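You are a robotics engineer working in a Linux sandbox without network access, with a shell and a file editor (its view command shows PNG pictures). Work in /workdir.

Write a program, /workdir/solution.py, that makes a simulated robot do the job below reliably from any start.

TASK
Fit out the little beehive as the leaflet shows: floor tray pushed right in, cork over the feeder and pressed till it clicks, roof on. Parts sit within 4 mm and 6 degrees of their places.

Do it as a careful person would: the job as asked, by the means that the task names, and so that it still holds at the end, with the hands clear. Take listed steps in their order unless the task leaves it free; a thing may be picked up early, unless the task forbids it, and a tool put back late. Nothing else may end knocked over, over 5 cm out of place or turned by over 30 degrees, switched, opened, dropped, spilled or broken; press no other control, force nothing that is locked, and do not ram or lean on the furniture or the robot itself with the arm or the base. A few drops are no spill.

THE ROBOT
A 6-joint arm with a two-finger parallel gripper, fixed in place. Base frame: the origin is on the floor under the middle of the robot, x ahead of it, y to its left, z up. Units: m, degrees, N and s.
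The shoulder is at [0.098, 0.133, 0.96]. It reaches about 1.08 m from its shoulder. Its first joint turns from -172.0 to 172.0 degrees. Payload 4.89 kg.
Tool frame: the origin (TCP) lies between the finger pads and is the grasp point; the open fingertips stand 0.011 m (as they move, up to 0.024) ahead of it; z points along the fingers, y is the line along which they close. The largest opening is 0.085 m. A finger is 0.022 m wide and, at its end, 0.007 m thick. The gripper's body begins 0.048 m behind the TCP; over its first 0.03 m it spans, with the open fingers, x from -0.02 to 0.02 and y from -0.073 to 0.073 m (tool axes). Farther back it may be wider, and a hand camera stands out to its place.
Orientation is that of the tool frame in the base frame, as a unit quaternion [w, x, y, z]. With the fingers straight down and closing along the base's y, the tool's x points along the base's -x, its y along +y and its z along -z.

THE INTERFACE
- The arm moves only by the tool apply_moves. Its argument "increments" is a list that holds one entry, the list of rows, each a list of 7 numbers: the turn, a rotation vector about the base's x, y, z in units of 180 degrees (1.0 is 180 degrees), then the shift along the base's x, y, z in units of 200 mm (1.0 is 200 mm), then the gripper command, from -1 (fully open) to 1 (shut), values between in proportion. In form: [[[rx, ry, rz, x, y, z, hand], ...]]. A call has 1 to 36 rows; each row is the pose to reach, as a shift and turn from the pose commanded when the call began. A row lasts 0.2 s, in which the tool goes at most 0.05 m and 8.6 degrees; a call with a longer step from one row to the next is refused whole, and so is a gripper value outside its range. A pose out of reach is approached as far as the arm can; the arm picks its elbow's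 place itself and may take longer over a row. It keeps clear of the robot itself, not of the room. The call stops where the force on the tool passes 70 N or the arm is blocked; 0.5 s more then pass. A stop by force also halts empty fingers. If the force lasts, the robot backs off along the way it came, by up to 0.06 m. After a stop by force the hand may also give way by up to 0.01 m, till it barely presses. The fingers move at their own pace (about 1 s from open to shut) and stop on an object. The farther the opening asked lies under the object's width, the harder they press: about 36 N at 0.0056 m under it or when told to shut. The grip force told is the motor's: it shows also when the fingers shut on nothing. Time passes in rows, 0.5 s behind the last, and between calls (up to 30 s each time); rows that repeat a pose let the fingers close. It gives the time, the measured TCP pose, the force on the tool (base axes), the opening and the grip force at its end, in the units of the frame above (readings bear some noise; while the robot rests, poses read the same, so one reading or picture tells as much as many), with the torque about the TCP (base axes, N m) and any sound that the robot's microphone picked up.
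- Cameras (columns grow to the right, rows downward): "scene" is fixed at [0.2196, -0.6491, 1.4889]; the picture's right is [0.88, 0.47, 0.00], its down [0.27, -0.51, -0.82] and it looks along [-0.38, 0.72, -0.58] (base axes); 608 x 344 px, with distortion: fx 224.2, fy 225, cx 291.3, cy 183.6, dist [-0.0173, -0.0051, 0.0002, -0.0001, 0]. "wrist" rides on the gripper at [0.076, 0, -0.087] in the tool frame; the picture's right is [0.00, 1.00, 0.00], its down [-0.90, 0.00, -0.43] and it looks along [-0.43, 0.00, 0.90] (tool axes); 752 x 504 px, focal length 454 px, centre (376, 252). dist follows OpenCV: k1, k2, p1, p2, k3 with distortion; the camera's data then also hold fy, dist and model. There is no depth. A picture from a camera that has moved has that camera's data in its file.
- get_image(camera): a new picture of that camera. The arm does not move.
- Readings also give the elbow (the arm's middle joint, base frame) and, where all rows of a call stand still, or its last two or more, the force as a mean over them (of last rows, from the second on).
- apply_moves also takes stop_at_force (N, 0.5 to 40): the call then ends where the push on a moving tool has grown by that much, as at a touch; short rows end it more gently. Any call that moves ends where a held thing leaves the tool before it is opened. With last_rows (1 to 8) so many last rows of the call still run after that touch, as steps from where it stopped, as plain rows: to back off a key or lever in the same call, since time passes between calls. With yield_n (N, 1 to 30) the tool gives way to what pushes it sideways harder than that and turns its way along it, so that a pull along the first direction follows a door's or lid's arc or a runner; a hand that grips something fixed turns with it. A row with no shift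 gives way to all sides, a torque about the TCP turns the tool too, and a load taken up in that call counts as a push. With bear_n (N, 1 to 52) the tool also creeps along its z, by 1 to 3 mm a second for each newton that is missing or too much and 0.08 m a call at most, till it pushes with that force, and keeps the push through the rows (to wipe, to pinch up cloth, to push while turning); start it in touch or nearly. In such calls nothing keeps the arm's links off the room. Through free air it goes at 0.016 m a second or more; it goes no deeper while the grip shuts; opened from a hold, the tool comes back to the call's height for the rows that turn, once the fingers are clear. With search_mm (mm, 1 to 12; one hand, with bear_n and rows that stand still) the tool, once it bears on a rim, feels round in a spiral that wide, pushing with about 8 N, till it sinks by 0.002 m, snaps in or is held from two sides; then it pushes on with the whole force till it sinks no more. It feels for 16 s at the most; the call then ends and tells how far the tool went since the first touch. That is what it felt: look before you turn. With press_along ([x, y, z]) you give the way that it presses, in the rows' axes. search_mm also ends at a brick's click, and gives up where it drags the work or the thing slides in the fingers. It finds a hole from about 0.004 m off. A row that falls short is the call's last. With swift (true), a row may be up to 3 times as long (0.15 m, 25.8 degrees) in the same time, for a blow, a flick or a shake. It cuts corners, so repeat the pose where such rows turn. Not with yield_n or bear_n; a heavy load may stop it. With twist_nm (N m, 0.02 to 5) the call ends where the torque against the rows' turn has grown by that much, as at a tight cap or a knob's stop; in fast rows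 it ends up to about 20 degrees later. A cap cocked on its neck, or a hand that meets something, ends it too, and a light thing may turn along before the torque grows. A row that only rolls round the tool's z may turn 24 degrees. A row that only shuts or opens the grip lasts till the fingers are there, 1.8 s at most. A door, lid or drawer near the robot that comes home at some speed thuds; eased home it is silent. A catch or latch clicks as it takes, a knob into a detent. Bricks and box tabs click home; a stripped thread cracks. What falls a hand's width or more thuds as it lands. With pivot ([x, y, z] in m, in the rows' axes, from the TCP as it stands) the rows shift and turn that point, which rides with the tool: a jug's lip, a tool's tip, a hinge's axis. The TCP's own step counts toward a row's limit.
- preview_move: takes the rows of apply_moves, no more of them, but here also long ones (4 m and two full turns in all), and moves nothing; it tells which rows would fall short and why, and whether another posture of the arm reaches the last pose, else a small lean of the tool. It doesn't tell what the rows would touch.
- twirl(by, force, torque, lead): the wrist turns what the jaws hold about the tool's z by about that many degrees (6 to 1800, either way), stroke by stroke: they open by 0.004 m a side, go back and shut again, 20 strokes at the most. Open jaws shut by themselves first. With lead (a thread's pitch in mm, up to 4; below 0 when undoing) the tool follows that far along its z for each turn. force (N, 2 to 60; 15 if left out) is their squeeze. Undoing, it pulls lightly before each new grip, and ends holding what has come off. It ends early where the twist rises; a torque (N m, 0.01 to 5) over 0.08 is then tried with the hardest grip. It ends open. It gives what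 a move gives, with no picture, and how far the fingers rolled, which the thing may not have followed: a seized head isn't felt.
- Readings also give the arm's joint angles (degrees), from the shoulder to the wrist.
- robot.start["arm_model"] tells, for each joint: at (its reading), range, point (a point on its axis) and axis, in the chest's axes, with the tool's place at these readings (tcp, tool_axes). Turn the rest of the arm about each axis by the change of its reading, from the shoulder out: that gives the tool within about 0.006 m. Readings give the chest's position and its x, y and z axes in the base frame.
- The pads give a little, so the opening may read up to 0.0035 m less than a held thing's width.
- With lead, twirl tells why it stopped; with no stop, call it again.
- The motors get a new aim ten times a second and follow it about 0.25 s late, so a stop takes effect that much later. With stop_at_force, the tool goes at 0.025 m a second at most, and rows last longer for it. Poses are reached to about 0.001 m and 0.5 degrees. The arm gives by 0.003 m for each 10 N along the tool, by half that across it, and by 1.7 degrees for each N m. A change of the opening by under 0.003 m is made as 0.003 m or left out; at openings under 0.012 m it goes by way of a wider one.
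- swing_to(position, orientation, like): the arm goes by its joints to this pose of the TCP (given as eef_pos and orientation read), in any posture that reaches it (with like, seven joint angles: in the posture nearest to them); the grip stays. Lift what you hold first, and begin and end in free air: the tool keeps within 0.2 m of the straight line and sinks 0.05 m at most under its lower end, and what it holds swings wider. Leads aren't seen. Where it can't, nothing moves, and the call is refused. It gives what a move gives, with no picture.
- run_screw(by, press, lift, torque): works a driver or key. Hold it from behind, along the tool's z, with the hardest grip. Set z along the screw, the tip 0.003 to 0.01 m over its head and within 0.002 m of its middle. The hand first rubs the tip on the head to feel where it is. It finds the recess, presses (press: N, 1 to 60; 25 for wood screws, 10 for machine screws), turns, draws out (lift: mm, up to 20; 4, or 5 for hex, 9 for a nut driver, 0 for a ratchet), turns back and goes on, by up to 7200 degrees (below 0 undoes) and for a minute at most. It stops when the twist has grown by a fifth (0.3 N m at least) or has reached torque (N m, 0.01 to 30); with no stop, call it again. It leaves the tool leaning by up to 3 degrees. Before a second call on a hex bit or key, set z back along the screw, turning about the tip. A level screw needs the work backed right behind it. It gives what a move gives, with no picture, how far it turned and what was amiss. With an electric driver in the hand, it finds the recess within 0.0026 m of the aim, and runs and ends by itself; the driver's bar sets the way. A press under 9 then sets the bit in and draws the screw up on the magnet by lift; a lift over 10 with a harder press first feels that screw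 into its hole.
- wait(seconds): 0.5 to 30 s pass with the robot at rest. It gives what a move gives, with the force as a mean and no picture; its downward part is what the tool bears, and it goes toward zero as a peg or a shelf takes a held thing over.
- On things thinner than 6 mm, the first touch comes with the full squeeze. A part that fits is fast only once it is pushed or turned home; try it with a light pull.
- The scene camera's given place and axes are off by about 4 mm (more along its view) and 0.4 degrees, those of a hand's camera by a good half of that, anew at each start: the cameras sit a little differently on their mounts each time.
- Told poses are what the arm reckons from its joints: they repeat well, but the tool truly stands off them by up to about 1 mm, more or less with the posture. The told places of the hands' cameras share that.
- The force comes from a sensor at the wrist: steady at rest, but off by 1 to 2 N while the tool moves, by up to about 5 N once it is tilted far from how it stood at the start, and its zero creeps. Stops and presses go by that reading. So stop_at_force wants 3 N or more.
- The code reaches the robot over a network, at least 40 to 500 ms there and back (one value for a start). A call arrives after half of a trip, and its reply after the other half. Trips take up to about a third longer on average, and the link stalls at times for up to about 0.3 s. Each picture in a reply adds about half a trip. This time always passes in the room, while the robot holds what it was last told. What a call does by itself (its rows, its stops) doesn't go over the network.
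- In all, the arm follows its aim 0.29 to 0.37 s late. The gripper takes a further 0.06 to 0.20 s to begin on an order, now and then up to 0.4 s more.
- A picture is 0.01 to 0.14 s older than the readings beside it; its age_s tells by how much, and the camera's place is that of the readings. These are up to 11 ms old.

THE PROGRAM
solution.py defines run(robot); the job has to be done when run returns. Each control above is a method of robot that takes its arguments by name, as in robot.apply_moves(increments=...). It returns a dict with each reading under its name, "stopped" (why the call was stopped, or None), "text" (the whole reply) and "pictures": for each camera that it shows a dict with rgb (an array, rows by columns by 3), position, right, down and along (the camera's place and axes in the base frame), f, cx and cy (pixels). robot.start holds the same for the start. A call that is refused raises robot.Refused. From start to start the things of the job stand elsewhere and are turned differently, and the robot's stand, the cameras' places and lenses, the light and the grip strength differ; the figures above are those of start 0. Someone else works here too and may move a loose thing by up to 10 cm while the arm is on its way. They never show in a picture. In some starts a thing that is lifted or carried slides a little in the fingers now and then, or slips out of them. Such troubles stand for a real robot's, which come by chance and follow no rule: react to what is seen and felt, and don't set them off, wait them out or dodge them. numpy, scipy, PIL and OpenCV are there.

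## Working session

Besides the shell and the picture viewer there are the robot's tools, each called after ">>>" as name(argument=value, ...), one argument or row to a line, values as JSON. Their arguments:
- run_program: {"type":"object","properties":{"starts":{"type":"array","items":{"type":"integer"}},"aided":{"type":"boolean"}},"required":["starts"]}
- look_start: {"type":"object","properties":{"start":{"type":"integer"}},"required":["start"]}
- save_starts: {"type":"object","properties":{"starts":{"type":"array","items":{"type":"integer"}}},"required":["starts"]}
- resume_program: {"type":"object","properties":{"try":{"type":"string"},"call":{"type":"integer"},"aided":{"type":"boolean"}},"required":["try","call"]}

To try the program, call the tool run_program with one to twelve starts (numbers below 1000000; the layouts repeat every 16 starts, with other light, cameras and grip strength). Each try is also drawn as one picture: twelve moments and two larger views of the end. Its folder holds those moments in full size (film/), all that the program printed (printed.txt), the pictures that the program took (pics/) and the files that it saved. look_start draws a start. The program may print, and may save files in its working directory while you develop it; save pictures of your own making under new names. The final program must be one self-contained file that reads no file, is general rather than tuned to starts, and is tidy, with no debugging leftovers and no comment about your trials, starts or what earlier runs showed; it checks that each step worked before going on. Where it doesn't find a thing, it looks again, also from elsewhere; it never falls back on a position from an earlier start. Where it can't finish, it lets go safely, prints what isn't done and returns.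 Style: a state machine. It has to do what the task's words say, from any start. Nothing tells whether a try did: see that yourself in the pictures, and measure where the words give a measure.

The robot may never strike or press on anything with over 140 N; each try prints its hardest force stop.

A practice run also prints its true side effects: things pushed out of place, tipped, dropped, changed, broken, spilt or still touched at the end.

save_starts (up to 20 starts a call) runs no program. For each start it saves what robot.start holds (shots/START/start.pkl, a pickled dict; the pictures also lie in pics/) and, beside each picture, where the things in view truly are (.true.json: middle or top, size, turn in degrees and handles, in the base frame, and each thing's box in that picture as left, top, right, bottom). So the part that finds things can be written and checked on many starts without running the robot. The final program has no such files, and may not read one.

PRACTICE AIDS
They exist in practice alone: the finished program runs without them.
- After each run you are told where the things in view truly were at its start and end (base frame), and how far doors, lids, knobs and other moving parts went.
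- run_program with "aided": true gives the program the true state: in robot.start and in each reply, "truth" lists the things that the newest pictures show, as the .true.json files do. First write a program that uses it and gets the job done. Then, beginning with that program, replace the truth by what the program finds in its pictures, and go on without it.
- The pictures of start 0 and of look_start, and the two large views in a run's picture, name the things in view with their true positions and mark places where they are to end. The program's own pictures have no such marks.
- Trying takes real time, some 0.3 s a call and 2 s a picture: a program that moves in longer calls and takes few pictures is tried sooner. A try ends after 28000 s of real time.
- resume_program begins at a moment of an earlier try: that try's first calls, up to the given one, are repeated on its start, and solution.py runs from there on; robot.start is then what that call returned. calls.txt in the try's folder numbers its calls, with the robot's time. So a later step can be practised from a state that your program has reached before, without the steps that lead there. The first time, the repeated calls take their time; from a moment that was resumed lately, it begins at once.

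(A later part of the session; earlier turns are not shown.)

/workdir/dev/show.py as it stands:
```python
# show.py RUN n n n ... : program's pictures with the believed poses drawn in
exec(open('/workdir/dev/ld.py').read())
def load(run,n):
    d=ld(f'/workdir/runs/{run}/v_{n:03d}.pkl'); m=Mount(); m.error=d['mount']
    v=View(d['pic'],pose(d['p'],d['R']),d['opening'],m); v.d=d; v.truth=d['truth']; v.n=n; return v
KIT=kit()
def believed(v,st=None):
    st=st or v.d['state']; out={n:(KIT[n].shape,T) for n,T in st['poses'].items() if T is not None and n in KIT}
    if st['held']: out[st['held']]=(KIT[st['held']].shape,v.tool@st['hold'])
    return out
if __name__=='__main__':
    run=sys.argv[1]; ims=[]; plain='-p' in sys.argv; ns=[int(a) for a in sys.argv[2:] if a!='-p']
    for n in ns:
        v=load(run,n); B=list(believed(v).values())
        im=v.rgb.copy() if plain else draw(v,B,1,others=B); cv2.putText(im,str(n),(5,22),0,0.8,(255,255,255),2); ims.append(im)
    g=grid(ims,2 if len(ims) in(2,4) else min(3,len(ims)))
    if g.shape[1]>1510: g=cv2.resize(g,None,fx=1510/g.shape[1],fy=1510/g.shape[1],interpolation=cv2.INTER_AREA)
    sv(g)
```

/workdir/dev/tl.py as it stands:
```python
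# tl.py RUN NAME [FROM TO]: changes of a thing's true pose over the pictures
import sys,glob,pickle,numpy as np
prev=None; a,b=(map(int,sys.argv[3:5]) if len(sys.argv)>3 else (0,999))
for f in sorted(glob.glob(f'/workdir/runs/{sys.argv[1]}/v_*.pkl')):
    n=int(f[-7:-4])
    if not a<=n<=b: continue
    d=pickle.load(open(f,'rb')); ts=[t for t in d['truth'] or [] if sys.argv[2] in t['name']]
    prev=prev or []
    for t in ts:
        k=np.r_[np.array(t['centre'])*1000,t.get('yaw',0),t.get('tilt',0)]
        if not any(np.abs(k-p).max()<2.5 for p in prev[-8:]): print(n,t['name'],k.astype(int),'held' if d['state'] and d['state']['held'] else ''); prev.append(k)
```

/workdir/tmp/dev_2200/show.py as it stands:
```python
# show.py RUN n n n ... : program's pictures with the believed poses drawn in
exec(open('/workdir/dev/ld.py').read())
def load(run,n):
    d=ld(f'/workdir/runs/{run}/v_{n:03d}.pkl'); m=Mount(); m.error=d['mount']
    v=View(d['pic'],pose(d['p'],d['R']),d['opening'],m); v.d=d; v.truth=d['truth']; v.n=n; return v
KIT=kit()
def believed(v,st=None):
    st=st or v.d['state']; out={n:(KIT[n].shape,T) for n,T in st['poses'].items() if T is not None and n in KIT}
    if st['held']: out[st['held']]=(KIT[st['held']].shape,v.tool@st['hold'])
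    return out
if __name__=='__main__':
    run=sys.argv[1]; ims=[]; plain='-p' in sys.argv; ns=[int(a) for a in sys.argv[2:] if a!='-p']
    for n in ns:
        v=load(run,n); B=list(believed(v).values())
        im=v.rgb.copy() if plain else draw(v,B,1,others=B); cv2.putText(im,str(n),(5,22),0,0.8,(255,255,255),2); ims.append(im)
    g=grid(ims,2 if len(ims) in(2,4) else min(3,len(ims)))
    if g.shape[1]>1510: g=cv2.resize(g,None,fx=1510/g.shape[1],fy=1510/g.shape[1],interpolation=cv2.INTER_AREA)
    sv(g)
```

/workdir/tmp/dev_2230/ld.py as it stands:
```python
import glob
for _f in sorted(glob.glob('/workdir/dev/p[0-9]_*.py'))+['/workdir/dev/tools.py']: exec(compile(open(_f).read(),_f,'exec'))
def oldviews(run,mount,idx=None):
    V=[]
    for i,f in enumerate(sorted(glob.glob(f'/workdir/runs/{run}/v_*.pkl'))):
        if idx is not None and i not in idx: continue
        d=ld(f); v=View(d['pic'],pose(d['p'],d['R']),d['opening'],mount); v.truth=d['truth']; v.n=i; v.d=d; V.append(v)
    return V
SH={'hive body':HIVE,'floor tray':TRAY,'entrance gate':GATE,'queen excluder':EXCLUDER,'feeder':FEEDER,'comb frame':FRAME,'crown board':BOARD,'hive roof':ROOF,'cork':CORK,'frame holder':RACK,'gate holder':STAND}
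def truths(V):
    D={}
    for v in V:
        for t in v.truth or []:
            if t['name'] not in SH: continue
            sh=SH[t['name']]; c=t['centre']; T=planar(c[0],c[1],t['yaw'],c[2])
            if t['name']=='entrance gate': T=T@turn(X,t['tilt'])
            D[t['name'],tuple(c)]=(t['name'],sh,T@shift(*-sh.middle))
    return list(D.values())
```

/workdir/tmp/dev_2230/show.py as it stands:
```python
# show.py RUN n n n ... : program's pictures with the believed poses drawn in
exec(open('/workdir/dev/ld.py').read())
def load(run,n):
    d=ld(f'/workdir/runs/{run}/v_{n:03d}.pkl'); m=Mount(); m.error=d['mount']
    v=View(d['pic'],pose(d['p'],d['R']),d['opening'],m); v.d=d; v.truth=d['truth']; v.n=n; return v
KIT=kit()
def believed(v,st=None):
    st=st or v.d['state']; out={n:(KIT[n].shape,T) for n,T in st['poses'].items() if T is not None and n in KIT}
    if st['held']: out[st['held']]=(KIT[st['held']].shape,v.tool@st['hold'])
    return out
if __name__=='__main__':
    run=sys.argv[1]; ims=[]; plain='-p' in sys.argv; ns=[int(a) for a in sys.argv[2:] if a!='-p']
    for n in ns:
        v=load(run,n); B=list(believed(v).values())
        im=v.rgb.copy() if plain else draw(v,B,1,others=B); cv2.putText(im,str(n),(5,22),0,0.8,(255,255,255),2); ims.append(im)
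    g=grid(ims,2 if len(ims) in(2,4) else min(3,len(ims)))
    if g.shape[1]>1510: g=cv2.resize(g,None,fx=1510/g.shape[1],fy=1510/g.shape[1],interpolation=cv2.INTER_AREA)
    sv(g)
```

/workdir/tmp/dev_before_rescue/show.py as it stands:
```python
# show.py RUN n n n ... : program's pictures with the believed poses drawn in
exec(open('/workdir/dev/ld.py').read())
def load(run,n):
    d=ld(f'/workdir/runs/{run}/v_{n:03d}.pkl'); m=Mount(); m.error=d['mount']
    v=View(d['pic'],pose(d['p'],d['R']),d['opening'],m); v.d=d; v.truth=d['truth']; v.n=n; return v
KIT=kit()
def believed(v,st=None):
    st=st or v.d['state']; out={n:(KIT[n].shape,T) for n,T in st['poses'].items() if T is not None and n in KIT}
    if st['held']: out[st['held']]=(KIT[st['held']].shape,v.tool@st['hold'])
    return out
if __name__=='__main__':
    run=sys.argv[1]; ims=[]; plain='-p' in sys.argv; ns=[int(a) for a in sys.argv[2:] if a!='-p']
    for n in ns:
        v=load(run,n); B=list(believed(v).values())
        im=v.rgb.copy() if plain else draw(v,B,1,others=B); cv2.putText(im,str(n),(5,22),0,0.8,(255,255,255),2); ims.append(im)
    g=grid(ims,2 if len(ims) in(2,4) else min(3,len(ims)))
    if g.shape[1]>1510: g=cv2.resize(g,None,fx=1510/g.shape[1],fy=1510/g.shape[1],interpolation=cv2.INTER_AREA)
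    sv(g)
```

```bash
cd /workdir && cat dev/p8_skills.py
```

```text
# ---------------------------------------------------------------- looking, taking and setting down

class Trouble(Exception):
    """Something didn't go as it should; the step may be tried again."""


STANDOFF, SPAN = 0.09, 0.04
SNUG = np.array([0.5, 5, 2]) * MM
SURVEY = ([(b, 1.0, 0.58, 55) for b in (-14, 12, 38, 64)] + [(b, 0.6, 0.5, 74) for b in (72, 46, 20, -6)]
          + [(b, 0.42, 0.42, 86) for b in (15, 55)])
SECOND_SURVEY = [(b, 0.85, 0.48, 72) for b in (-28, -3, 22, 47, 72)] + [(b, 0.48, 0.45, 85) for b in (60, 25, -10)]


class Hand:
    """The robot's skills: it looks at things, takes them, carries them and lets them go."""

    def __init__(self, robot):
        self.arm = Arm(robot)
        self.scene = Scene(self.arm.kinematics)
        self.view = None
        self.held = self.hold = self.taken = self.grasp = self.origin = self.source = None

    def load(self, sag=0):
        """Points of the tool frame that stand for what is held, and for how far it may sag if it is held off its middle."""
        if self.held is None:
            return None
        shape, tip = self.held.shape, shift(z=0.015)
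        lever = abs(np.cross(move(inv(tip) @ self.hold, shape.middle), self.arm.aim[2, :3])[1])
        angles = np.linspace(-sag, sag, 5) if sag and lever > 0.04 and shape in (FRAME, FEEDER) else [0]
        return np.vstack([move(tip @ turn(Y, angle) @ inv(tip) @ self.hold, shape.cage) for angle in angles])

    def in_sight(self, tool, *but):
        """The bodies that may hide others, with the one in the hand at this pose of the tool."""
        carried = [] if self.held in (None, *but) else [(self.held.shape, tool @ self.hold)]
        return self.scene.bodies(self.held, *but) + carried

    # moving

    def go(self, way, **options):
        """Follows a way that should be free."""
        stopped = self.arm.follow(way, **options)
        self.check_hold()
        if stopped:
            raise Trouble(f"the arm was stopped: {stopped}")

    def feel(self, target, speed, force=4.0):
        """Goes slowly toward a pose; tells whether something was in the way."""
        stopped = self.arm.follow([target], speed=speed, spin=10, stop_at_force=force)
        self.check_hold()
        return bool(stopped)

    def check_hold(self):
        if self.held is not None and self.arm.opening < max(0.6 * self.grasp.width - MM, 0.8 * MM):
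            thing, self.held = self.held, None
            thing.pose, thing.lost = self.scene.fallen(thing, self.arm.tool @ self.hold), True
            raise Trouble(f"the {thing.name} slipped out of the fingers")

    def travel(self, target):
        """Goes to a pose by a way round the things, with as much room to spare as there is."""
        bodies = self.scene.bodies(self.held)
        roomy = ((0.05, 6, 0), (0.025, 50, 0)) if self.held is None else ((0.02, 50, 36), (0.02, 50, 12))
        for margin, count, sag in (*roomy, (0.01, 100, 0), (0.004, 100, 0)):
            way = self.scene.route(self.arm.aim, target, self.arm.opening, bodies, self.load(sag), margin, count)
            if way is not None:
                return self.go(way, speed=0.2 if self.held is None else 0.14)
        raise Trouble("there is no free way")

    def lift(self, height):
        self.go([self.scene.raised(self.arm.aim, self.arm.aim[2, 3] + height)], speed=0.05)

    # looking

    def look(self):
        self.view = self.arm.picture()
        return self.view

    def sweep(self, stations):
        """Pictures from high above the table, toward points given by their bearing and range from the robot."""
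        kinematics, views = self.arm.kinematics, []
        for bearing, reach, distance, pitch in stations:
            target = viewing(move(planar(*kinematics.shoulder[:2], bearing), (reach, 0, 0)), distance, bearing, pitch)
            if self.scene.table is None:
                self.go(kinematics.links(np.linspace(*kinematics.joints([self.arm.aim, target]), 30))[-1])
            else:
                self.travel(target)
            self.arm.open_to(WIDEST)
            views.append(self.look())
        return views

    def views_of(self, thing, distance, count=1):
        """Pictures from where much of the thing shows, the later ones from other sides."""
        bodies, options, views = self.scene.bodies(), [], []
        now = self.arm.kinematics.joints(self.arm.aim)[0]
        for heading, pitch, extra in itertools.product(range(0, 360, 30), (85, 65, 50, 38), (0, 0.08)):
            T = viewing(thing.middle, distance + extra, heading, pitch)
            if self.scene.room([T], WIDEST, bodies).min() > 0.025:
                shown = 0 if thing.lost else len(self.view.seen_from(T).visible(*thing.body, self.in_sight(T, thing)))
                effort = np.abs(self.arm.kinematics.joints(T)[0] - now).max() / 700 + 2 * extra + abs(pitch - 65) / 150
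                options.append(((shown + 1) * (1 - effort), T))
        while options and len(views) < count:
            T = max(options, key=lambda o: o[0])[1]
            options = [o for o in options if apart(o[1], T)[1] > 70]
            self.travel(T)
            self.arm.open_to(WIDEST)
            views.append(self.look())
        return views

    def refit(self, thing, views, start=None, sigmas=None):
        """Follows the thing's pose in new pictures; tells whether it is still about where it was."""
        T = thing.pose if start is None else start
        if sigmas is None and abs(T[2, 3] - TABLE) < 2.5 * MM and tilt_of(T) < 2:
            T, sigmas = levelled(T), (8, 8, 0.3, 0.03, 0.03, 5)
        elif sigmas is None and thing.holder is not None:
            T, sigmas = planar(*T[:2, 3], yaw_of(T), T[2, 3]), (3, 5, 1, 0.1, 2, 2)
        pivot = UPRIGHT if sigmas else inv(T) @ shift(*move(T, thing.centre))
        sigmas = sigmas or (5, 5, 5 if len(views) > 1 or thing.shape is GATE else 0.15, 3, 3, 3)
        T, match, count = search(views, thing.shape, T, sigmas, self.in_sight(self.arm.tool, thing), pivot)
        note("refit", thing, T, match, count)
        if match < 0.36 + 0.22 * np.exp(-count / 300) or count < 20:
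            return False
        self.scene.place(thing, T)
        return True

    def spot(self, thing, views, near):
        """Tries to make out a thing in these pictures: in its holder, where it has been or was bound, or elsewhere."""
        if thing.holder is not None:
            if (self.refit(thing.holder, views) or self.spot(thing.holder, views, near)) and self.refit(thing, views):
                return True
            thing.holder = None
        for other in self.scene.things.values():
            if other is not thing and other.pose is not None and other.holder is None and not other.lost:
                if sum(view.pixels(other.middle)[2] for view in views) > 1 and not self.refit(other, views) and not other.grasps:
                    T = self.scene.seek(other, views, other.middle)
                    self.scene.place(other, other.pose if T is None else T)
        guesses = [self.scene.seek(thing, views, near)] if self.scene.looks(thing)[1] is not None else []
        T = self.scene.seek_anyhow(thing, views, near, guesses + thing.haunts) if thing.grasps else guesses[0]
        if T is not None:
            self.scene.place(thing, T)
        return T is not None

    def find(self, thing):
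        """Looks for a thing that isn't where it was: round its last place, then all over the table; then from close by."""
        near, thing.lost = thing.middle, True
        views = self.views_of(thing, 0.38, 4)
        if not (self.spot(thing, views, near)
                or any(self.spot(thing, self.sweep(stations), None) for stations in (SURVEY, SECOND_SURVEY))):
            raise Trouble(f"the {thing.name} isn't to be seen")
        thing.haunts = [thing.pose]
        if not self.spot(thing, views + self.views_of(thing, 0.17 + thing.shape.radius, 3), thing.middle):
            thing.lost = True
            raise Trouble(f"the {thing.name} can't be made out")
        note("found", thing, thing.pose)

    def verify(self, thing, views):
        """Makes sure of a thing's pose; tells whether these pictures were enough."""
        if thing.holder is not None:
            self.refit(thing.holder, views)
        if self.refit(thing, views):
            return True
        self.find(thing)
        return False

    def check_load(self):
        """Measures in a new picture how the thing sits in the fingers; far from the planned grasp, that is a new grasp.

        It has likeliest stayed as it was or slid down; any other change needs better proof.
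        """
        thing, view = self.held, self.look()
        down = turn(Y, np.degrees(np.arctan2(-view.tool[2, 0], -view.tool[2, 2])))
        pivot, was = inv(self.hold) @ shift(z=0.015) @ down, view.tool @ self.taken
        best, score, points = search([view], thing.shape, was, thing.play * (0.06, 1, 0.06, 1, 0.03, 1), (), pivot, 2)
        proven = thing.shape is EXCLUDER and np.prod(edge_match([view], EXCLUDER, best, among=EXCLUDER_ENDS)) > 34
        note("hold", thing, best, score, points, inv(pivot) @ inv(was) @ best @ pivot)
        guesses = [(0.2, 1, self.hold @ pivot @ shift(z=0.005) @ inv(pivot)), (1, 1, self.hold), (1, 1, inv(self.grasp.pose)),
                   (2.5, 2.5, self.hold), (2.5, 2.5, None), (5, 5, self.hold), (1, 1, None)]
        for across, along, start in [] if proven else guesses:
            start = best if start is None else view.tool @ start
            T, match, count = search([view], thing.shape, start, thing.play * (across, 1, along, 1, across, 1), (), pivot)
            off = inv(pivot) @ inv(was) @ T @ pivot
            oddness = (abs(off[0, 3]) + max(-off[2, 3], 0)) / MM + apart(off, UPRIGHT)[1]
            merit = match * min(count / max(points, 1), 1) ** 0.8 - 0.04 - 0.04 * np.log1p(oddness / 2)
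            if merit > score and count > 20:
                note("slid", thing, match, count, off)
                best, score, self.taken = T, merit, inv(view.tool) @ T
            if score > 0.62 and across >= 1:
                break
        self.hold = inv(view.tool) @ best
        if np.any(np.greater(apart(inv(self.hold), self.grasp.pose), (7 * MM, 9))):
            self.grasp = self.grasp.held_at(inv(self.hold))

    # taking and setting down

    def way_in(self, T, grasp, bodies):
        """How the open hand can come to this grasp of a thing at T: from what offset, with what room; or None."""
        at = T @ grasp.entry
        if (self.arm.kinematics.reaches([at]) and (self.scene.room([at], grasp.opening, bodies) > SNUG).all()
                and self.scene.room([at], grasp.width + 2 * MM, bodies[:-1])[0] > 0):
            along = -at[:3, 2]
            over = self.scene.raised(at, at[2, 3] + 0.07)[:3, 3] - at[:3, 3]
            for back in (STANDOFF * along, (STANDOFF * along + over) / 2, over):
                room = self.scene.room(straight(shift(*back) @ at, at), grasp.opening, bodies)
                if (room > SNUG).all() and abs(back @ at[:3, 1]) < 0.03:
                    return back, room
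        return None

    def choose(self, thing, T, grasps, usable=bool):
        """The best grasp that the thing allows at the pose T and for which usable is true, and the offset to come from."""
        bodies = self.scene.bodies(thing, *self.scene.contents(thing)) + [(thing.shape, T)]
        joints = self.arm.kinematics.joints([self.arm.aim] + [T @ g.entry for g in grasps])
        costs = [g.cost for g in grasps] + np.maximum(1 - joints[1:, 2] / 30, 0) / 2 + np.abs(joints[1:] - np.nan_to_num(joints[0])).max(1) / 900
        best, choice = np.inf, None
        for i in np.argsort(costs):
            if costs[i] < best and (way := self.way_in(T, grasps[i], bodies)) is not None:
                cost = costs[i] + max(0.0, 1 - way[1][1] / 0.02) / 2
                if cost < best and usable(grasps[i]):
                    best, choice = cost, (grasps[i], way[0])
        return choice

    def pick(self, thing, grasps, usable):
        """Lifts the thing with a grasp for which usable is true; tells False if there is none."""
        if thing.lost:
            self.find(thing)
        for _ in range(5):
            choice, before = self.choose(thing, thing.pose, grasps, usable), thing.pose
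            if choice is None:
                return False
            grasp, back = choice
            note("grasp", thing, grasp.pose, grasp.cost, back)
            self.travel(shift(*back) @ thing.pose @ grasp.entry)
            self.arm.open_to(grasp.opening)
            if self.verify(thing, [self.look()]) and np.all(np.less(apart(before @ grasp.pose, thing.pose @ grasp.pose), (6 * MM, 6))):
                self.close_on(thing, grasp, back)
                self.draw_out()
                return True
        raise Trouble(f"the {thing.name} doesn't stay where it is seen")

    def close_on(self, thing, grasp, back):
        at = thing.pose @ grasp.entry
        near = shift(*(0.032 * unit(back))) @ at
        self.go([near], speed=0.1)
        self.arm.settle(near, [(0, 0, 0.03)], 0.7 * MM, (1, 1, 1))
        _, match, count = search([self.look()], *thing.body, (1.5,) * 6, self.scene.bodies(thing), keep=0)
        note("near", match, count)
        if (match > 0.4 or count < 20) and (not self.feel(at, 0.02, 6) or apart(self.arm.tool, at)[0] < 2.5 * MM):
            self.arm.open_to(0.0)
            note("grip", thing, self.arm.opening, self.arm.reply["gripper_force"], self.arm.force)
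            if max(grasp.width - 4.5 * MM, 0.8 * MM) < self.arm.opening < grasp.width + (5 + apart(grasp.entry, grasp.pose)[1] / 3) * MM:
                self.held, self.grasp, self.hold = thing, grasp, inv(self.arm.tool) @ thing.pose
                self.taken, self.origin, self.source = self.hold, thing.pose, thing.holder
                thing.holder, thing.haunts = None, [thing.pose]
                return
            self.arm.open_to(grasp.opening)
        thing.lost = True
        self.go([shift(*back) @ at], speed=0.1)
        raise Trouble(f"the fingers missed the {thing.name}")

    def draw_out(self):
        """Lifts what is held until it is clear of all else, by the way that grazes least, and looks at the hold."""
        start, bodies, options = self.arm.aim, self.scene.bodies(self.held, *self.scene.contents(self.held)), []
        lengths = np.arange(0, 0.2, 0.005)[:, None]
        slants = [unit((x, y, z)) for z in (2, 0.7) for x, y in circle(0, 0, 1, 8)]
        for direction, upright in itertools.product([Z, -start[:3, 2], *slants], (0.025, 0)):
            offsets = np.minimum(lengths, upright) * Z + np.maximum(lengths - upright, 0) * direction
            way = np.array([shift(*offset) @ start for offset in offsets])
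            room = self.scene.clearances(way, self.arm.opening, bodies, self.load())
            end = np.argmax((room[:, 2] > 0.015) & (offsets[:, 2] > 0.024) | (lengths[:, 0] == lengths.max()))
            if self.arm.kinematics.reaches(way[:end + 1], at_ease=False):
                grazing = np.maximum(np.minimum(room[0], 0) - room[:end + 1], 0).sum()
                options.append((lengths[end, 0] + 10 * grazing + 0.02 * (upright == 0) + 0.05 * (direction[2] < 0.99), way[:end + 1]))
        way = min(options, key=lambda o: o[0], default=(0, [self.scene.raised(start, start[2, 3] + 0.03)]))[1]
        note("draw out", inv(shift(*start[:3, 3])) @ shift(*way[-1][:3, 3]))
        self.go(way, speed=0.025, stop_at_force=25)
        self.check_load()

    def release(self, opening):
        """Lets go, and draws the fingers back."""
        thing, self.held = self.held, None
        self.scene.place(thing, self.arm.tool @ self.hold)
        self.arm.open_to(opening)
        self.go([self.arm.aim @ shift(z=-0.03), self.scene.raised(self.arm.aim @ shift(z=-STANDOFF), 0)], speed=0.08)
        thing.haunts = [thing.pose]

    def can_leave(self, thing, grasp, T):
        """Whether the thing, held so, can be set down at the pose T."""
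        at = T @ grasp.pose
        way = [shift(z=0.03) @ at, shift(z=1.5 * MM) @ at, at @ shift(z=-0.04), at @ shift(z=-STANDOFF)]
        bodies = self.scene.bodies(thing, *self.scene.contents(thing))
        return bool((self.scene.room(way, grasp.opening, bodies) > SNUG + (0, 6 * MM, 0)).all())

    def set_down(self, T):
        """Brings what is held down on the table at the pose T."""
        self.travel(shift(z=0.012) @ T @ inv(self.hold))
        self.feel(shift(z=-4 * MM) @ T @ inv(self.hold), 0.008)

    def put_back(self):
        """Returns what is held to where it was taken from, trying to both sides if it catches on the way down."""
        thing, tool = self.held, self.origin @ inv(self.hold)
        self.travel(shift(z=0.03) @ tool)
        for aside in (0, 1.6, -1.6, 3.2, -3.2, 4.8, -4.8, 6.4, -6.4, 0):
            above = shift(z=0.03) @ tool @ at_mm(0, aside, 0)
            self.go([above], speed=0.04)
            self.arm.settle(above, move(self.hold, thing.shape.middle[None]), 0.5 * MM)
            self.feel(shift(z=-0.04) @ above, 0.008)
            if self.arm.tool[2, 3] < tool[2, 3] + 0.012:
                break
        self.release(self.grasp.opening)
        thing.holder, thing.lost = self.source, True

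    def free_spots(self, thing, goal):
        """Poses on the table for a thing on its way to a goal, the roomiest and handiest first."""
        points, room = self.scene.free_cells(0.03, self.scene.bodies(thing), 0.055)
        reach, to_thing, to_goal = (np.linalg.norm((points - p)[:, :2], axis=1)
                                    for p in (self.arm.kinematics.shoulder, thing.middle, goal))
        cost = 0.5 * np.abs(reach - 0.62) + 0.3 * (to_thing + to_goal) - 4 * np.minimum(room, thing.shape.radius + 0.04)
        chosen = []
        for point in points[np.argsort(cost)]:
            if all(np.linalg.norm(point - c) > 0.07 for c in chosen):
                chosen.append(point)
        near = [thing.middle[:2] + offset for radius in (0.05, 0.1, 0.16) for offset in circle(0, 0, radius, 10)]
        return [planar(*point[:2], yaw) for point in chosen[:16] + near for yaw in range(0, 360, 30)]

    def landings(self, thing, wanted):
        """For each lay of the thing, a function that tells for a grasp where to let go and where the thing will rest.

        It is to rest where one of the wanted grasps can be had, or one for the lay to follow; a poor grasp takes it
        no farther than need be.
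        """
        spots, others = np.array(self.free_spots(thing, self.scene.things["hive"].middle)), self.scene.bodies(thing)
        way, reach = (np.linalg.norm(spots[:, :2, 3] - p[:2], axis=1) for p in (thing.middle, self.arm.kinematics.shoulder))
        nearest = np.argsort(way + 2 * np.maximum(reach - 0.88, 0), kind="stable")

        @functools.cache
        def serving(lay):
            return list(itertools.islice((g for g in sorted(lay.grasps, key=lambda g: g.cost) if landing(lay, g)), 60))

        @functools.cache
        def free(lay, i):
            return self.scene.is_free(thing.shape, spots[i] @ lay.rest, others)

        @functools.cache
        def suits(lay, i):
            return self.choose(thing, spots[i] @ lay.rest, wanted if lay.then is None else serving(lay.then))

        @functools.cache
        def landing(lay, grasp):
            for T in (T @ alike for T in lay.releases for alike in thing.turns):
                if grasp.clears_table(T):
                    within = ~np.isnan(self.arm.kinematics.joints(spots @ T @ grasp.pose, True)[:, 0])
                    for i in nearest if grasp.cost > 0.6 else range(len(spots)):
                        if within[i] and free(lay, i) and self.can_leave(thing, grasp, spots[i] @ T) and suits(lay, i):
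                            return spots[i] @ T, spots[i] @ lay.rest
            return None

        return [(lay, functools.partial(landing, lay)) for lay in thing.lays]

    def lay_anew(self, thing, wanted):
        """Lays the thing down so that one of the wanted grasps can be had, or else in a way that is a step toward that."""
        landings = self.landings(thing, wanted)
        if self.held is None and not any(self.pick(thing, lay.grasps, landing) for lay, landing in landings):
            return self.drag(thing, lambda T: self.choose(thing, T, wanted) or any(self.choose(thing, T, lay.grasps, f) for lay, f in landings))
        T, after = next(filter(None, (landing(self.grasp) for _, landing in landings)), (None, None))
        if T is None:
            raise Trouble(f"the {thing.name} can't be laid down as it is held")
        note("lay", thing, T, after)
        self.set_down(T)
        self.release(min(self.grasp.opening + 15 * MM, WIDEST))
        thing.pose, thing.haunts = after, [after]
        self.verify(thing, self.views_of(thing, 0.2 + thing.shape.radius, 2))

    def drag(self, thing, handy):
        """Presses two fingertips on a thing that lies about flat, and slides it to a pose for which handy is true."""
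        T, middle, bodies = thing.pose, thing.middle, self.scene.bodies(thing)
        axis = np.abs(T[2, :3]).argmax()
        normal = T[:3, axis] * np.sign(T[2, axis])
        top = middle + normal * (thing.shape.high - thing.shape.middle)[axis]
        flat = shift(z=TABLE) @ resting(thing.shape, shift(*middle) @ twist(np.r_[0, 0, 0, np.cross(normal, Z)]) @ shift(*-middle) @ T)
        presses = [shift(*top) @ shift(z=11 * MM * np.sin(np.radians(abs(lean)))) @ pointing(heading, lean) @ shift(z=-tip_ahead(SPAN))
                   for lean in (0, 15, -15, 30, -30, 45) for heading in range(0, 360, 20)]
        presses = [P for P in presses if normal[2] > 0.75 and abs(P[:3, 1] @ normal) < 0.12
                   and (self.scene.room(straight(shift(z=0.06) @ P, P), SPAN, bodies) > SNUG).all()]
        moves = itertools.product((0.04, 0.07, 0.11, 0.16, 0.23), circle(0, 0, 1, 16), (0, 30, -30, 60, -60, 100, -100))
        for length, direction, angle in sorted(moves, key=lambda m: m[0] + abs(m[2]) / 900):
            steps = np.array([shift(*(middle[:2] + t * length * direction)) @ turn(Z, t ** 2 * angle) @ shift(*-middle[:2])
                              for t in np.linspace(0, 1, int(length / 0.008) + 4)])
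            gaps = self.scene.gaps(np.array([move(M @ T, thing.shape.cage) for M in steps]), bodies, table=False).min(1)
            if presses and gaps.min() > min(gaps[0], 0) - 2 * MM and self.scene.is_free(thing.shape, steps[-1] @ flat, bodies):
                P = next((P for P in presses if (self.scene.room(steps @ P, SPAN, bodies) > SNUG).all()), None)
                if P is not None and handy(steps[-1] @ flat):
                    break
        else:
            raise Trouble(f"the {thing.name} can't be taken")
        note("drag", thing, length, direction, angle, P)
        self.travel(shift(z=0.06) @ P)
        self.arm.open_to(SPAN)
        self.go([shift(z=0.008) @ P], speed=0.05)
        self.feel(shift(z=-0.012) @ P, 0.008, 3)
        self.arm.follow(steps @ self.arm.aim, speed=0.008 if normal[2] < 0.99 else 0.02, spin=12, bear_n=5, press_along=[0, 0, -1])
        note("dragged", self.arm.force, self.arm.tool)
        self.arm.aim = self.arm.tool
        self.lift(0.06)
        thing.pose = steps[-1] @ flat
        thing.haunts = [thing.pose]
        self.verify(thing, self.views_of(thing, 0.2 + thing.shape.radius, 2))

    def take(self, thing, usable):
        """Gets the thing into the hand with a grasp for which usable is true, laying it anew first as often as it takes."""
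        for _ in range(6):
            if (self.held is thing or self.pick(thing, thing.grasps, usable)) and usable(self.grasp):
                return
            self.lay_anew(thing, list(itertools.islice(filter(usable, sorted(thing.grasps, key=lambda g: g.cost)), 30)))
        raise Trouble(f"the {thing.name} doesn't come to lie so that it can be taken")
```

```bash
cd /workdir && python dev/show.py 033_start96 41 42 43 46 && python dev/tl.py 033_start96 excluder 125 195 | cut -c1-160 | tail -30
```

```text
(no output)
```

View /workdir/tmp/o.png

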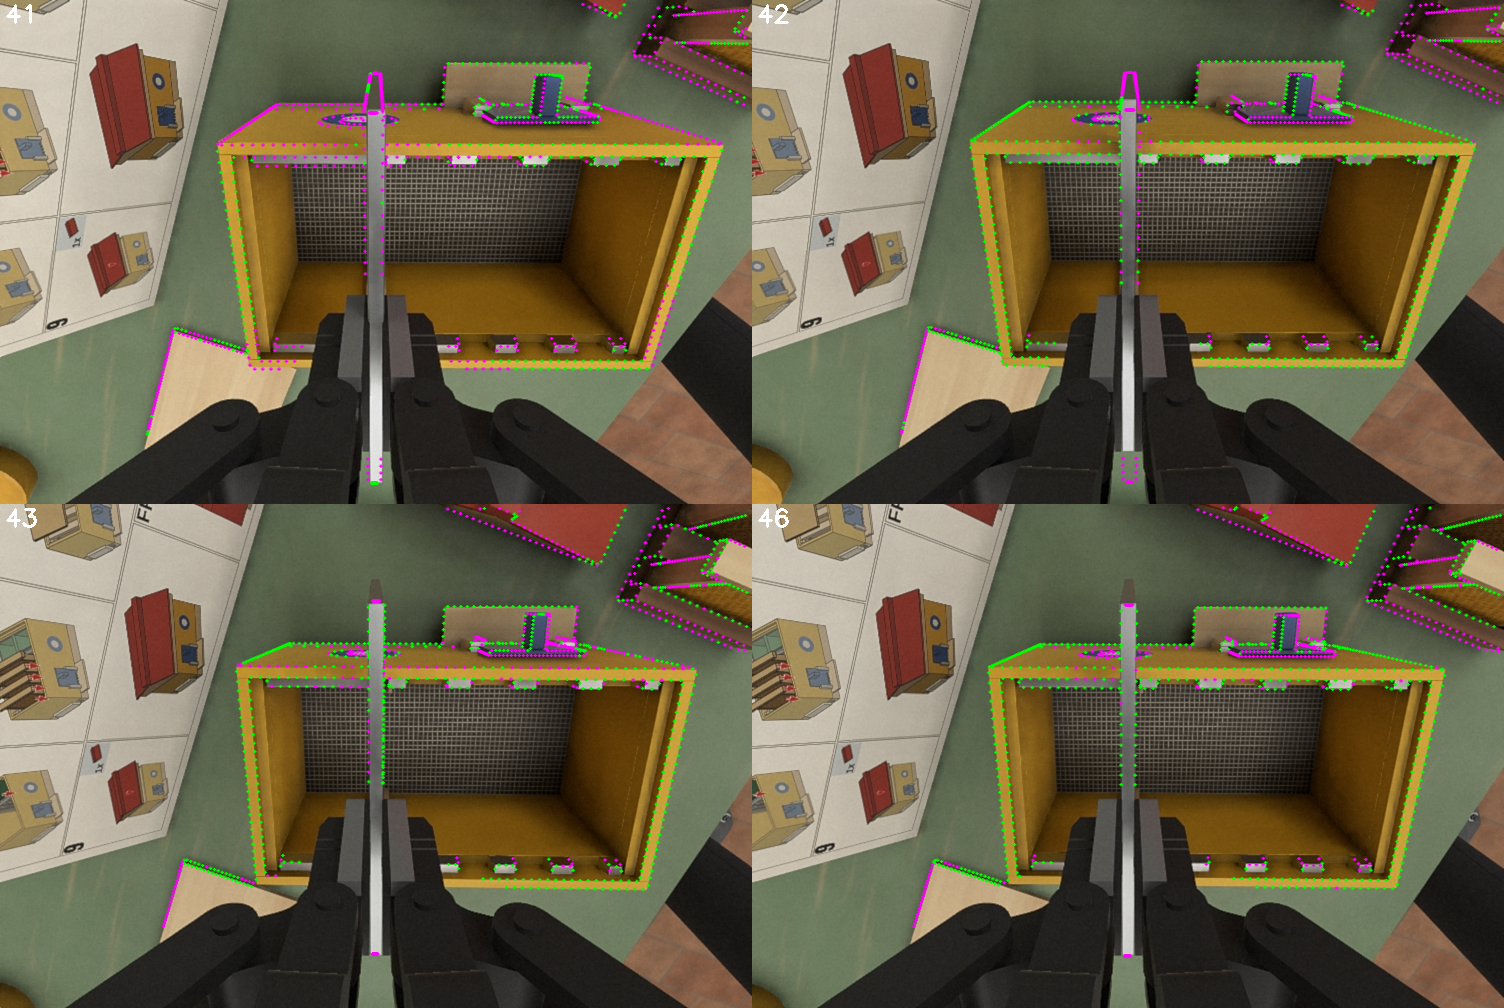

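```bash
cd /workdir && cat dev/tl.py dev/show.py dev/dbg.py; sed -n '140,147p;150,152p;189,193p' runs/033_start96/replies.txt | cut -c1-400
```

```text
# tl.py RUN NAME [FROM TO]: changes of a thing's true pose over the pictures
import sys,glob,pickle,numpy as np
prev=None; a,b=(map(int,sys.argv[3:5]) if len(sys.argv)>3 else (0,999))
for f in sorted(glob.glob(f'/workdir/runs/{sys.argv[1]}/v_*.pkl')):
    n=int(f[-7:-4])
    if not a<=n<=b: continue
    d=pickle.load(open(f,'rb')); ts=[t for t in d['truth'] or [] if sys.argv[2] in t['name']]
    prev=prev or []
    for t in ts:
        k=np.r_[np.array(t['centre'])*1000,t.get('yaw',0),t.get('tilt',0)]
        if not any(np.abs(k-p).max()<2.5 for p in prev[-8:]): print(n,t['name'],k.astype(int),'held' if d['state'] and d['state']['held'] else ''); prev.append(k)
# show.py RUN n n n ... : program's pictures with the believed poses drawn in
exec(open('/workdir/dev/ld.py').read())
def load(run,n):
    d=ld(f'/workdir/runs/{run}/v_{n:03d}.pkl'); m=Mount(); m.error=d['mount']
    v=View(d['pic'],pose(d['p'],d['R']),d['opening'],m); v.d=d; v.truth=d['truth']; v.n=n; return v
KIT=kit()
def believed(v,st=None):
    st=st or v.d['state']; out={n:(KIT[n].shape,T) for n,T in st['poses'].items() if T is not None and n in KIT}
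    if st['held']: out[st['held']]=(KIT[st['held']].shape,v.tool@st['hold'])
    return out
if __name__=='__main__':
    run=sys.argv[1]; ims=[]; plain='-p' in sys.argv; ns=[int(a) for a in sys.argv[2:] if a!='-p']
    for n in ns:
        v=load(run,n); B=list(believed(v).values())
        im=v.rgb.copy() if plain else draw(v,B,1,others=B); cv2.putText(im,str(n),(5,22),0,0.8,(255,255,255),2); ims.append(im)
    g=grid(ims,2 if len(ims) in(2,4) else min(3,len(ims)))
    if g.shape[1]>1510: g=cv2.resize(g,None,fx=1510/g.shape[1],fy=1510/g.shape[1],interpolation=cv2.INTER_AREA)
    sv(g)

import pickle, time
np.set_printoptions(precision=3,suppress=True,linewidth=200)
_n=[0]; _A=[None]; _calls=[0]; LOUD=[True]; _log=open('log.txt','w')
def _fmt(a):
    if isinstance(a,Thing): return a.name
    if isinstance(a,np.ndarray) and a.shape==(4,4):
        return '[%s|%s]'%(' '.join('%.1f'%x for x in a[:3,3]*1000),' '.join('%.1f'%x for x in np.degrees(rotvec(a))))
    if isinstance(a,(float,np.floating)): return '%.4g'%a
    return str(a)
def note(*a):
    if a[0]=='refit': a=(a[0],a[1],inv(a[1].pose)@a[2])+a[3:]
    if a[0]=='hold': a=a[:2]+a[3:]
    print('#%d v%d t%.0f'%(_calls[0],_n[0]-1,_A[0].reply.get('time',0) if _A[0] else 0),*map(_fmt,a),file=_log,flush=True)
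def _picture(self):
    o=self.robot.get_image(camera="wrist"); P=o['pictures']['wrist']; _calls[0]+=1
    J=globals().get('_J')
    st=None if J is None else dict(poses={n:t.pose for n,t in J.things.items()},held=J.held and J.held.name,hold=J.hold)
    pickle.dump(dict(pic={k:v for k,v in P.items()},truth=o.get('truth'),p=self.tool[:3,3],R=self.tool[:3,:3],opening=self.opening,q=self.reply['joint angles'],mount=self.mount.error.copy(),state=st),open(f'v_{_n[0]:03d}.pkl','wb'))
    v=View(P,self.tool,self.opening,self.mount); v.n=_n[0]; v.truth=o.get('truth'); _n[0]+=1
    return v
Arm.picture=_picture
_read=Arm.read
def _rd(self,reply):
    _A[0]=self; r=_read(self,reply); _calls[0]+=1
    extra={k:v for k,v in reply.items() if k not in('time','eef_pos','orientation','force','moment','opening','gripper_force','joint angles','elbow','chest position','chest axes','stopped','text','pictures','truth','arm_model') and v is not None}
    extra={k:v for k,v in extra.items() if not k.startswith(('mean','joints allow','stopped'))}
    st=reply.get('stopped') or ''
    if extra or (st and 'changed by as much' not in st): note('   reply',st[:150],np.array(reply['force']),extra or '')
    print(_calls[0]-1,reply.get('text'),file=_txt,flush=True)
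    return r
_txt=open('replies.txt','w')
Arm.read=_rd

_init=Job.__init__
def _ji(self,robot):
    global _J
    _init(self,robot); _J=self
Job.__init__=_ji
elbow: [0.2849, 0.0551, 1.317]
joints allow a turn about the tool's z of: [190.0, -150.0]
chest position: [0.0, 0.0001, 0.96]
chest axes: [[1.0, -0.0001, 0.0], [0.0001, 1.0, 0.0], [0.0, 0.0, 1.0]]
22 time: 71.0
eef_pos: [0.7226, 0.2786, 0.9642]
orientation: [-0.003, -0.302, 0.953, 0.0]
force: [-1.0, 0.4, 0.0]
opening: 0.0404
gripper_force: 0.1
joint angles: [12.1, 32.9, 0.0, 73.3, 106.0, 90.1, -23.0]
joint angles: [12.1, 37.3, 0.0, 80.2, 117.8, 90.0, -22.9]
elbow: [0.3101, 0.0611, 1.298]
joints allow a turn about the tool's z of: [190.0, -150.0]
chest position: [0.0, 0.0001, 0.96]
chest axes: [[1.0, 0.0, 0.0], [0.0, 1.0, 0.0], [0.0, 0.0, 1.0]]
```

```bash
cd /workdir && python dev/tl.py 033_start96 excluder 38 52; cat tmp/h2.py | head -70; grep -n "EXCLUDER" dev/p2_parts.py dev/p6_things.py
```

```text
38 queen excluder [810  32 803 -45   2] 
40 queen excluder [811  31 843 -45   0] held
41 queen excluder [740 403 954  65   0] held
42 queen excluder [739 403 942  65   2] held
43 queen excluder [745 401 959  65   5] held
47 queen excluder [887 389 763  47  66] 
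import sys,time,os
A=sys.argv[1:]; sys.argv=['x']
exec(open('/workdir/dev/show.py').read().split("if __name__")[0])
from multiprocessing import Pool
cv2.setNumThreads(1)
def note(*a): pass
np.set_printoptions(precision=1,suppress=True,linewidth=200)
rows=ld('/workdir/tmp/holds.pkl'); seqs=[]
for r in rows:
    if seqs and seqs[-1][-1]['run']==r['run'] and seqs[-1][-1]['held']==r['held'] and seqs[-1][-1]['n']==r['n']-1: seqs[-1].append(r)
    else: seqs.append([r])
KEY={'exclu':[(0,-55,0),(0,55,0)],'frame':[(0,-61,92),(0,61,92)],'feede':[(0,-55,0),(0,55,0)],'gate':[(-30,0,0),(30,0,0)],'floor':[(105,0,0)],'crown':[(-115,0,0),(115,0,0)],'cork':[(0,0,0)],'roof':[(-120,0,0),(120,0,0)]}
def hand(name,hold,grasp=None):
    h=Hand.__new__(Hand); h.held=KIT[name]; h.hold=h.taken=hold
    G=[g for g in h.held.grasps+[g for l in h.held.lays for g in l.grasps]]
    h.grasp=grasp or min(G,key=lambda g:np.dot(apart(g.pose,inv(hold)),(1,MM))); return h
def first(seq):
    r=seq[0]
    if r['held']!='excluder': return r['hold']
    v=load(r['run'],r['n']-2); w=load(r['run'],r['n']-1); st=v.d['state']; h=Hand.__new__(Hand); h.scene=Scene(None); h.held=None
    for k,T in st['poses'].items(): h.scene.things[k].pose=T
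    class A: tool=v.tool
    h.arm=A; t=h.scene.things['excluder']; h.refit(t,[v])
    return r['hold']@inv(w.d['state']['poses']['excluder'])@t.pose
def one(seq):
    name=seq[0]['held']; sh=KIT[name].shape; h=hand(name,first(seq)); out=[]; rng=np.random.default_rng(seq[0]['n']); K=np.array(KEY[name[:5]])*MM; t0=time.time()
    for i,r in enumerate(seq[:3]):
        v=load(r['run'],r['n']); h.look=lambda:v; h.check_load(); T=v.tool@h.hold
        e=move(h.hold,sh.middle)*1000-r['loc']; t=tilt_of(T); et=min(abs(t-r['tilt']),abs(180-t-r['tilt']))
        out.append((name[:5],'real',r['run'],r['n'],np.r_[e,et]))
        if i==1 and np.abs(e).max()<2 and et<1.6:
            P=shift(z=0.015); g=v.tool[2,:3]*(1,0,1); g=-unit(g)
            for kind,d in(('down',np.r_[g*rng.uniform(2,12)*MM+rng.normal()*0.6*MM*X,0,np.radians(rng.normal()*0.8),0]),('any',rng.normal(size=6)*spread((3,0.1,3,0.2,3,0.2)))):
                k=hand(name,P@twist(-d)@inv(P)@h.hold); k.look=lambda:v; k.check_load()
                out.append((name[:5],kind,r['run'],r['n'],np.r_[np.linalg.norm((move(inv(h.hold)@k.hold,K)-K)*(1,1,0.3),axis=1).max()/MM,d[[0,2]]*1000,np.degrees(d[4])]))
    return out
if __name__=='__main__':
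    S=[s for s in seqs if s[0]['held'][:5] in KEY and(not A or s[0]['held'][:5] in A) and s[0]['held'] not in('frame 2','frame 4')]
    t0=time.time(); R=sum(Pool(2).map(one,S,1),[])
    for k in KEY:
        E=np.array([r[4] for r in R if r[0]==k and r[1]=='real'])
        if not len(E): continue
        bad=[r for r in R if r[0]==k and r[1]=='real' and(np.abs(r[4][:3]).max()>2.4 or r[4][3]>2)]
        print(k,len(E),'med',np.median(E,0),'sd',E.std(0),'bad',len(bad),*[f'{kind}: {sum(r[4][0]>1.2 for r in R if r[:2]==(k,kind))}/{sum(r[:2]==(k,kind) for r in R)}' for kind in('down','any')])
        for r in bad[:6]: print('    ',*r[2:])
        if A:
            for r in R:
                if r[:2]==(k,'down') and r[4][0]>1.2: print('    down',*r[2:])
    print('%.0f s'%(time.time()-t0))
dev/p2_parts.py:43:EXCLUDER = Shape("white", [box(both(2), both(55.5), (97, 111)), box(both(2), both(49.5), (0, 6)),
dev/p2_parts.py:47:EXCLUDER_ENDS = (EXCLUDER.points[:, 2] > 0.11) & (np.abs(EXCLUDER.tangents[:, 0]) > 0.9)
dev/p6_things.py:236:        Thing("excluder", EXCLUDER, None, with_skews(sheet_grasps(), (14, 28)), alike=2)]
```

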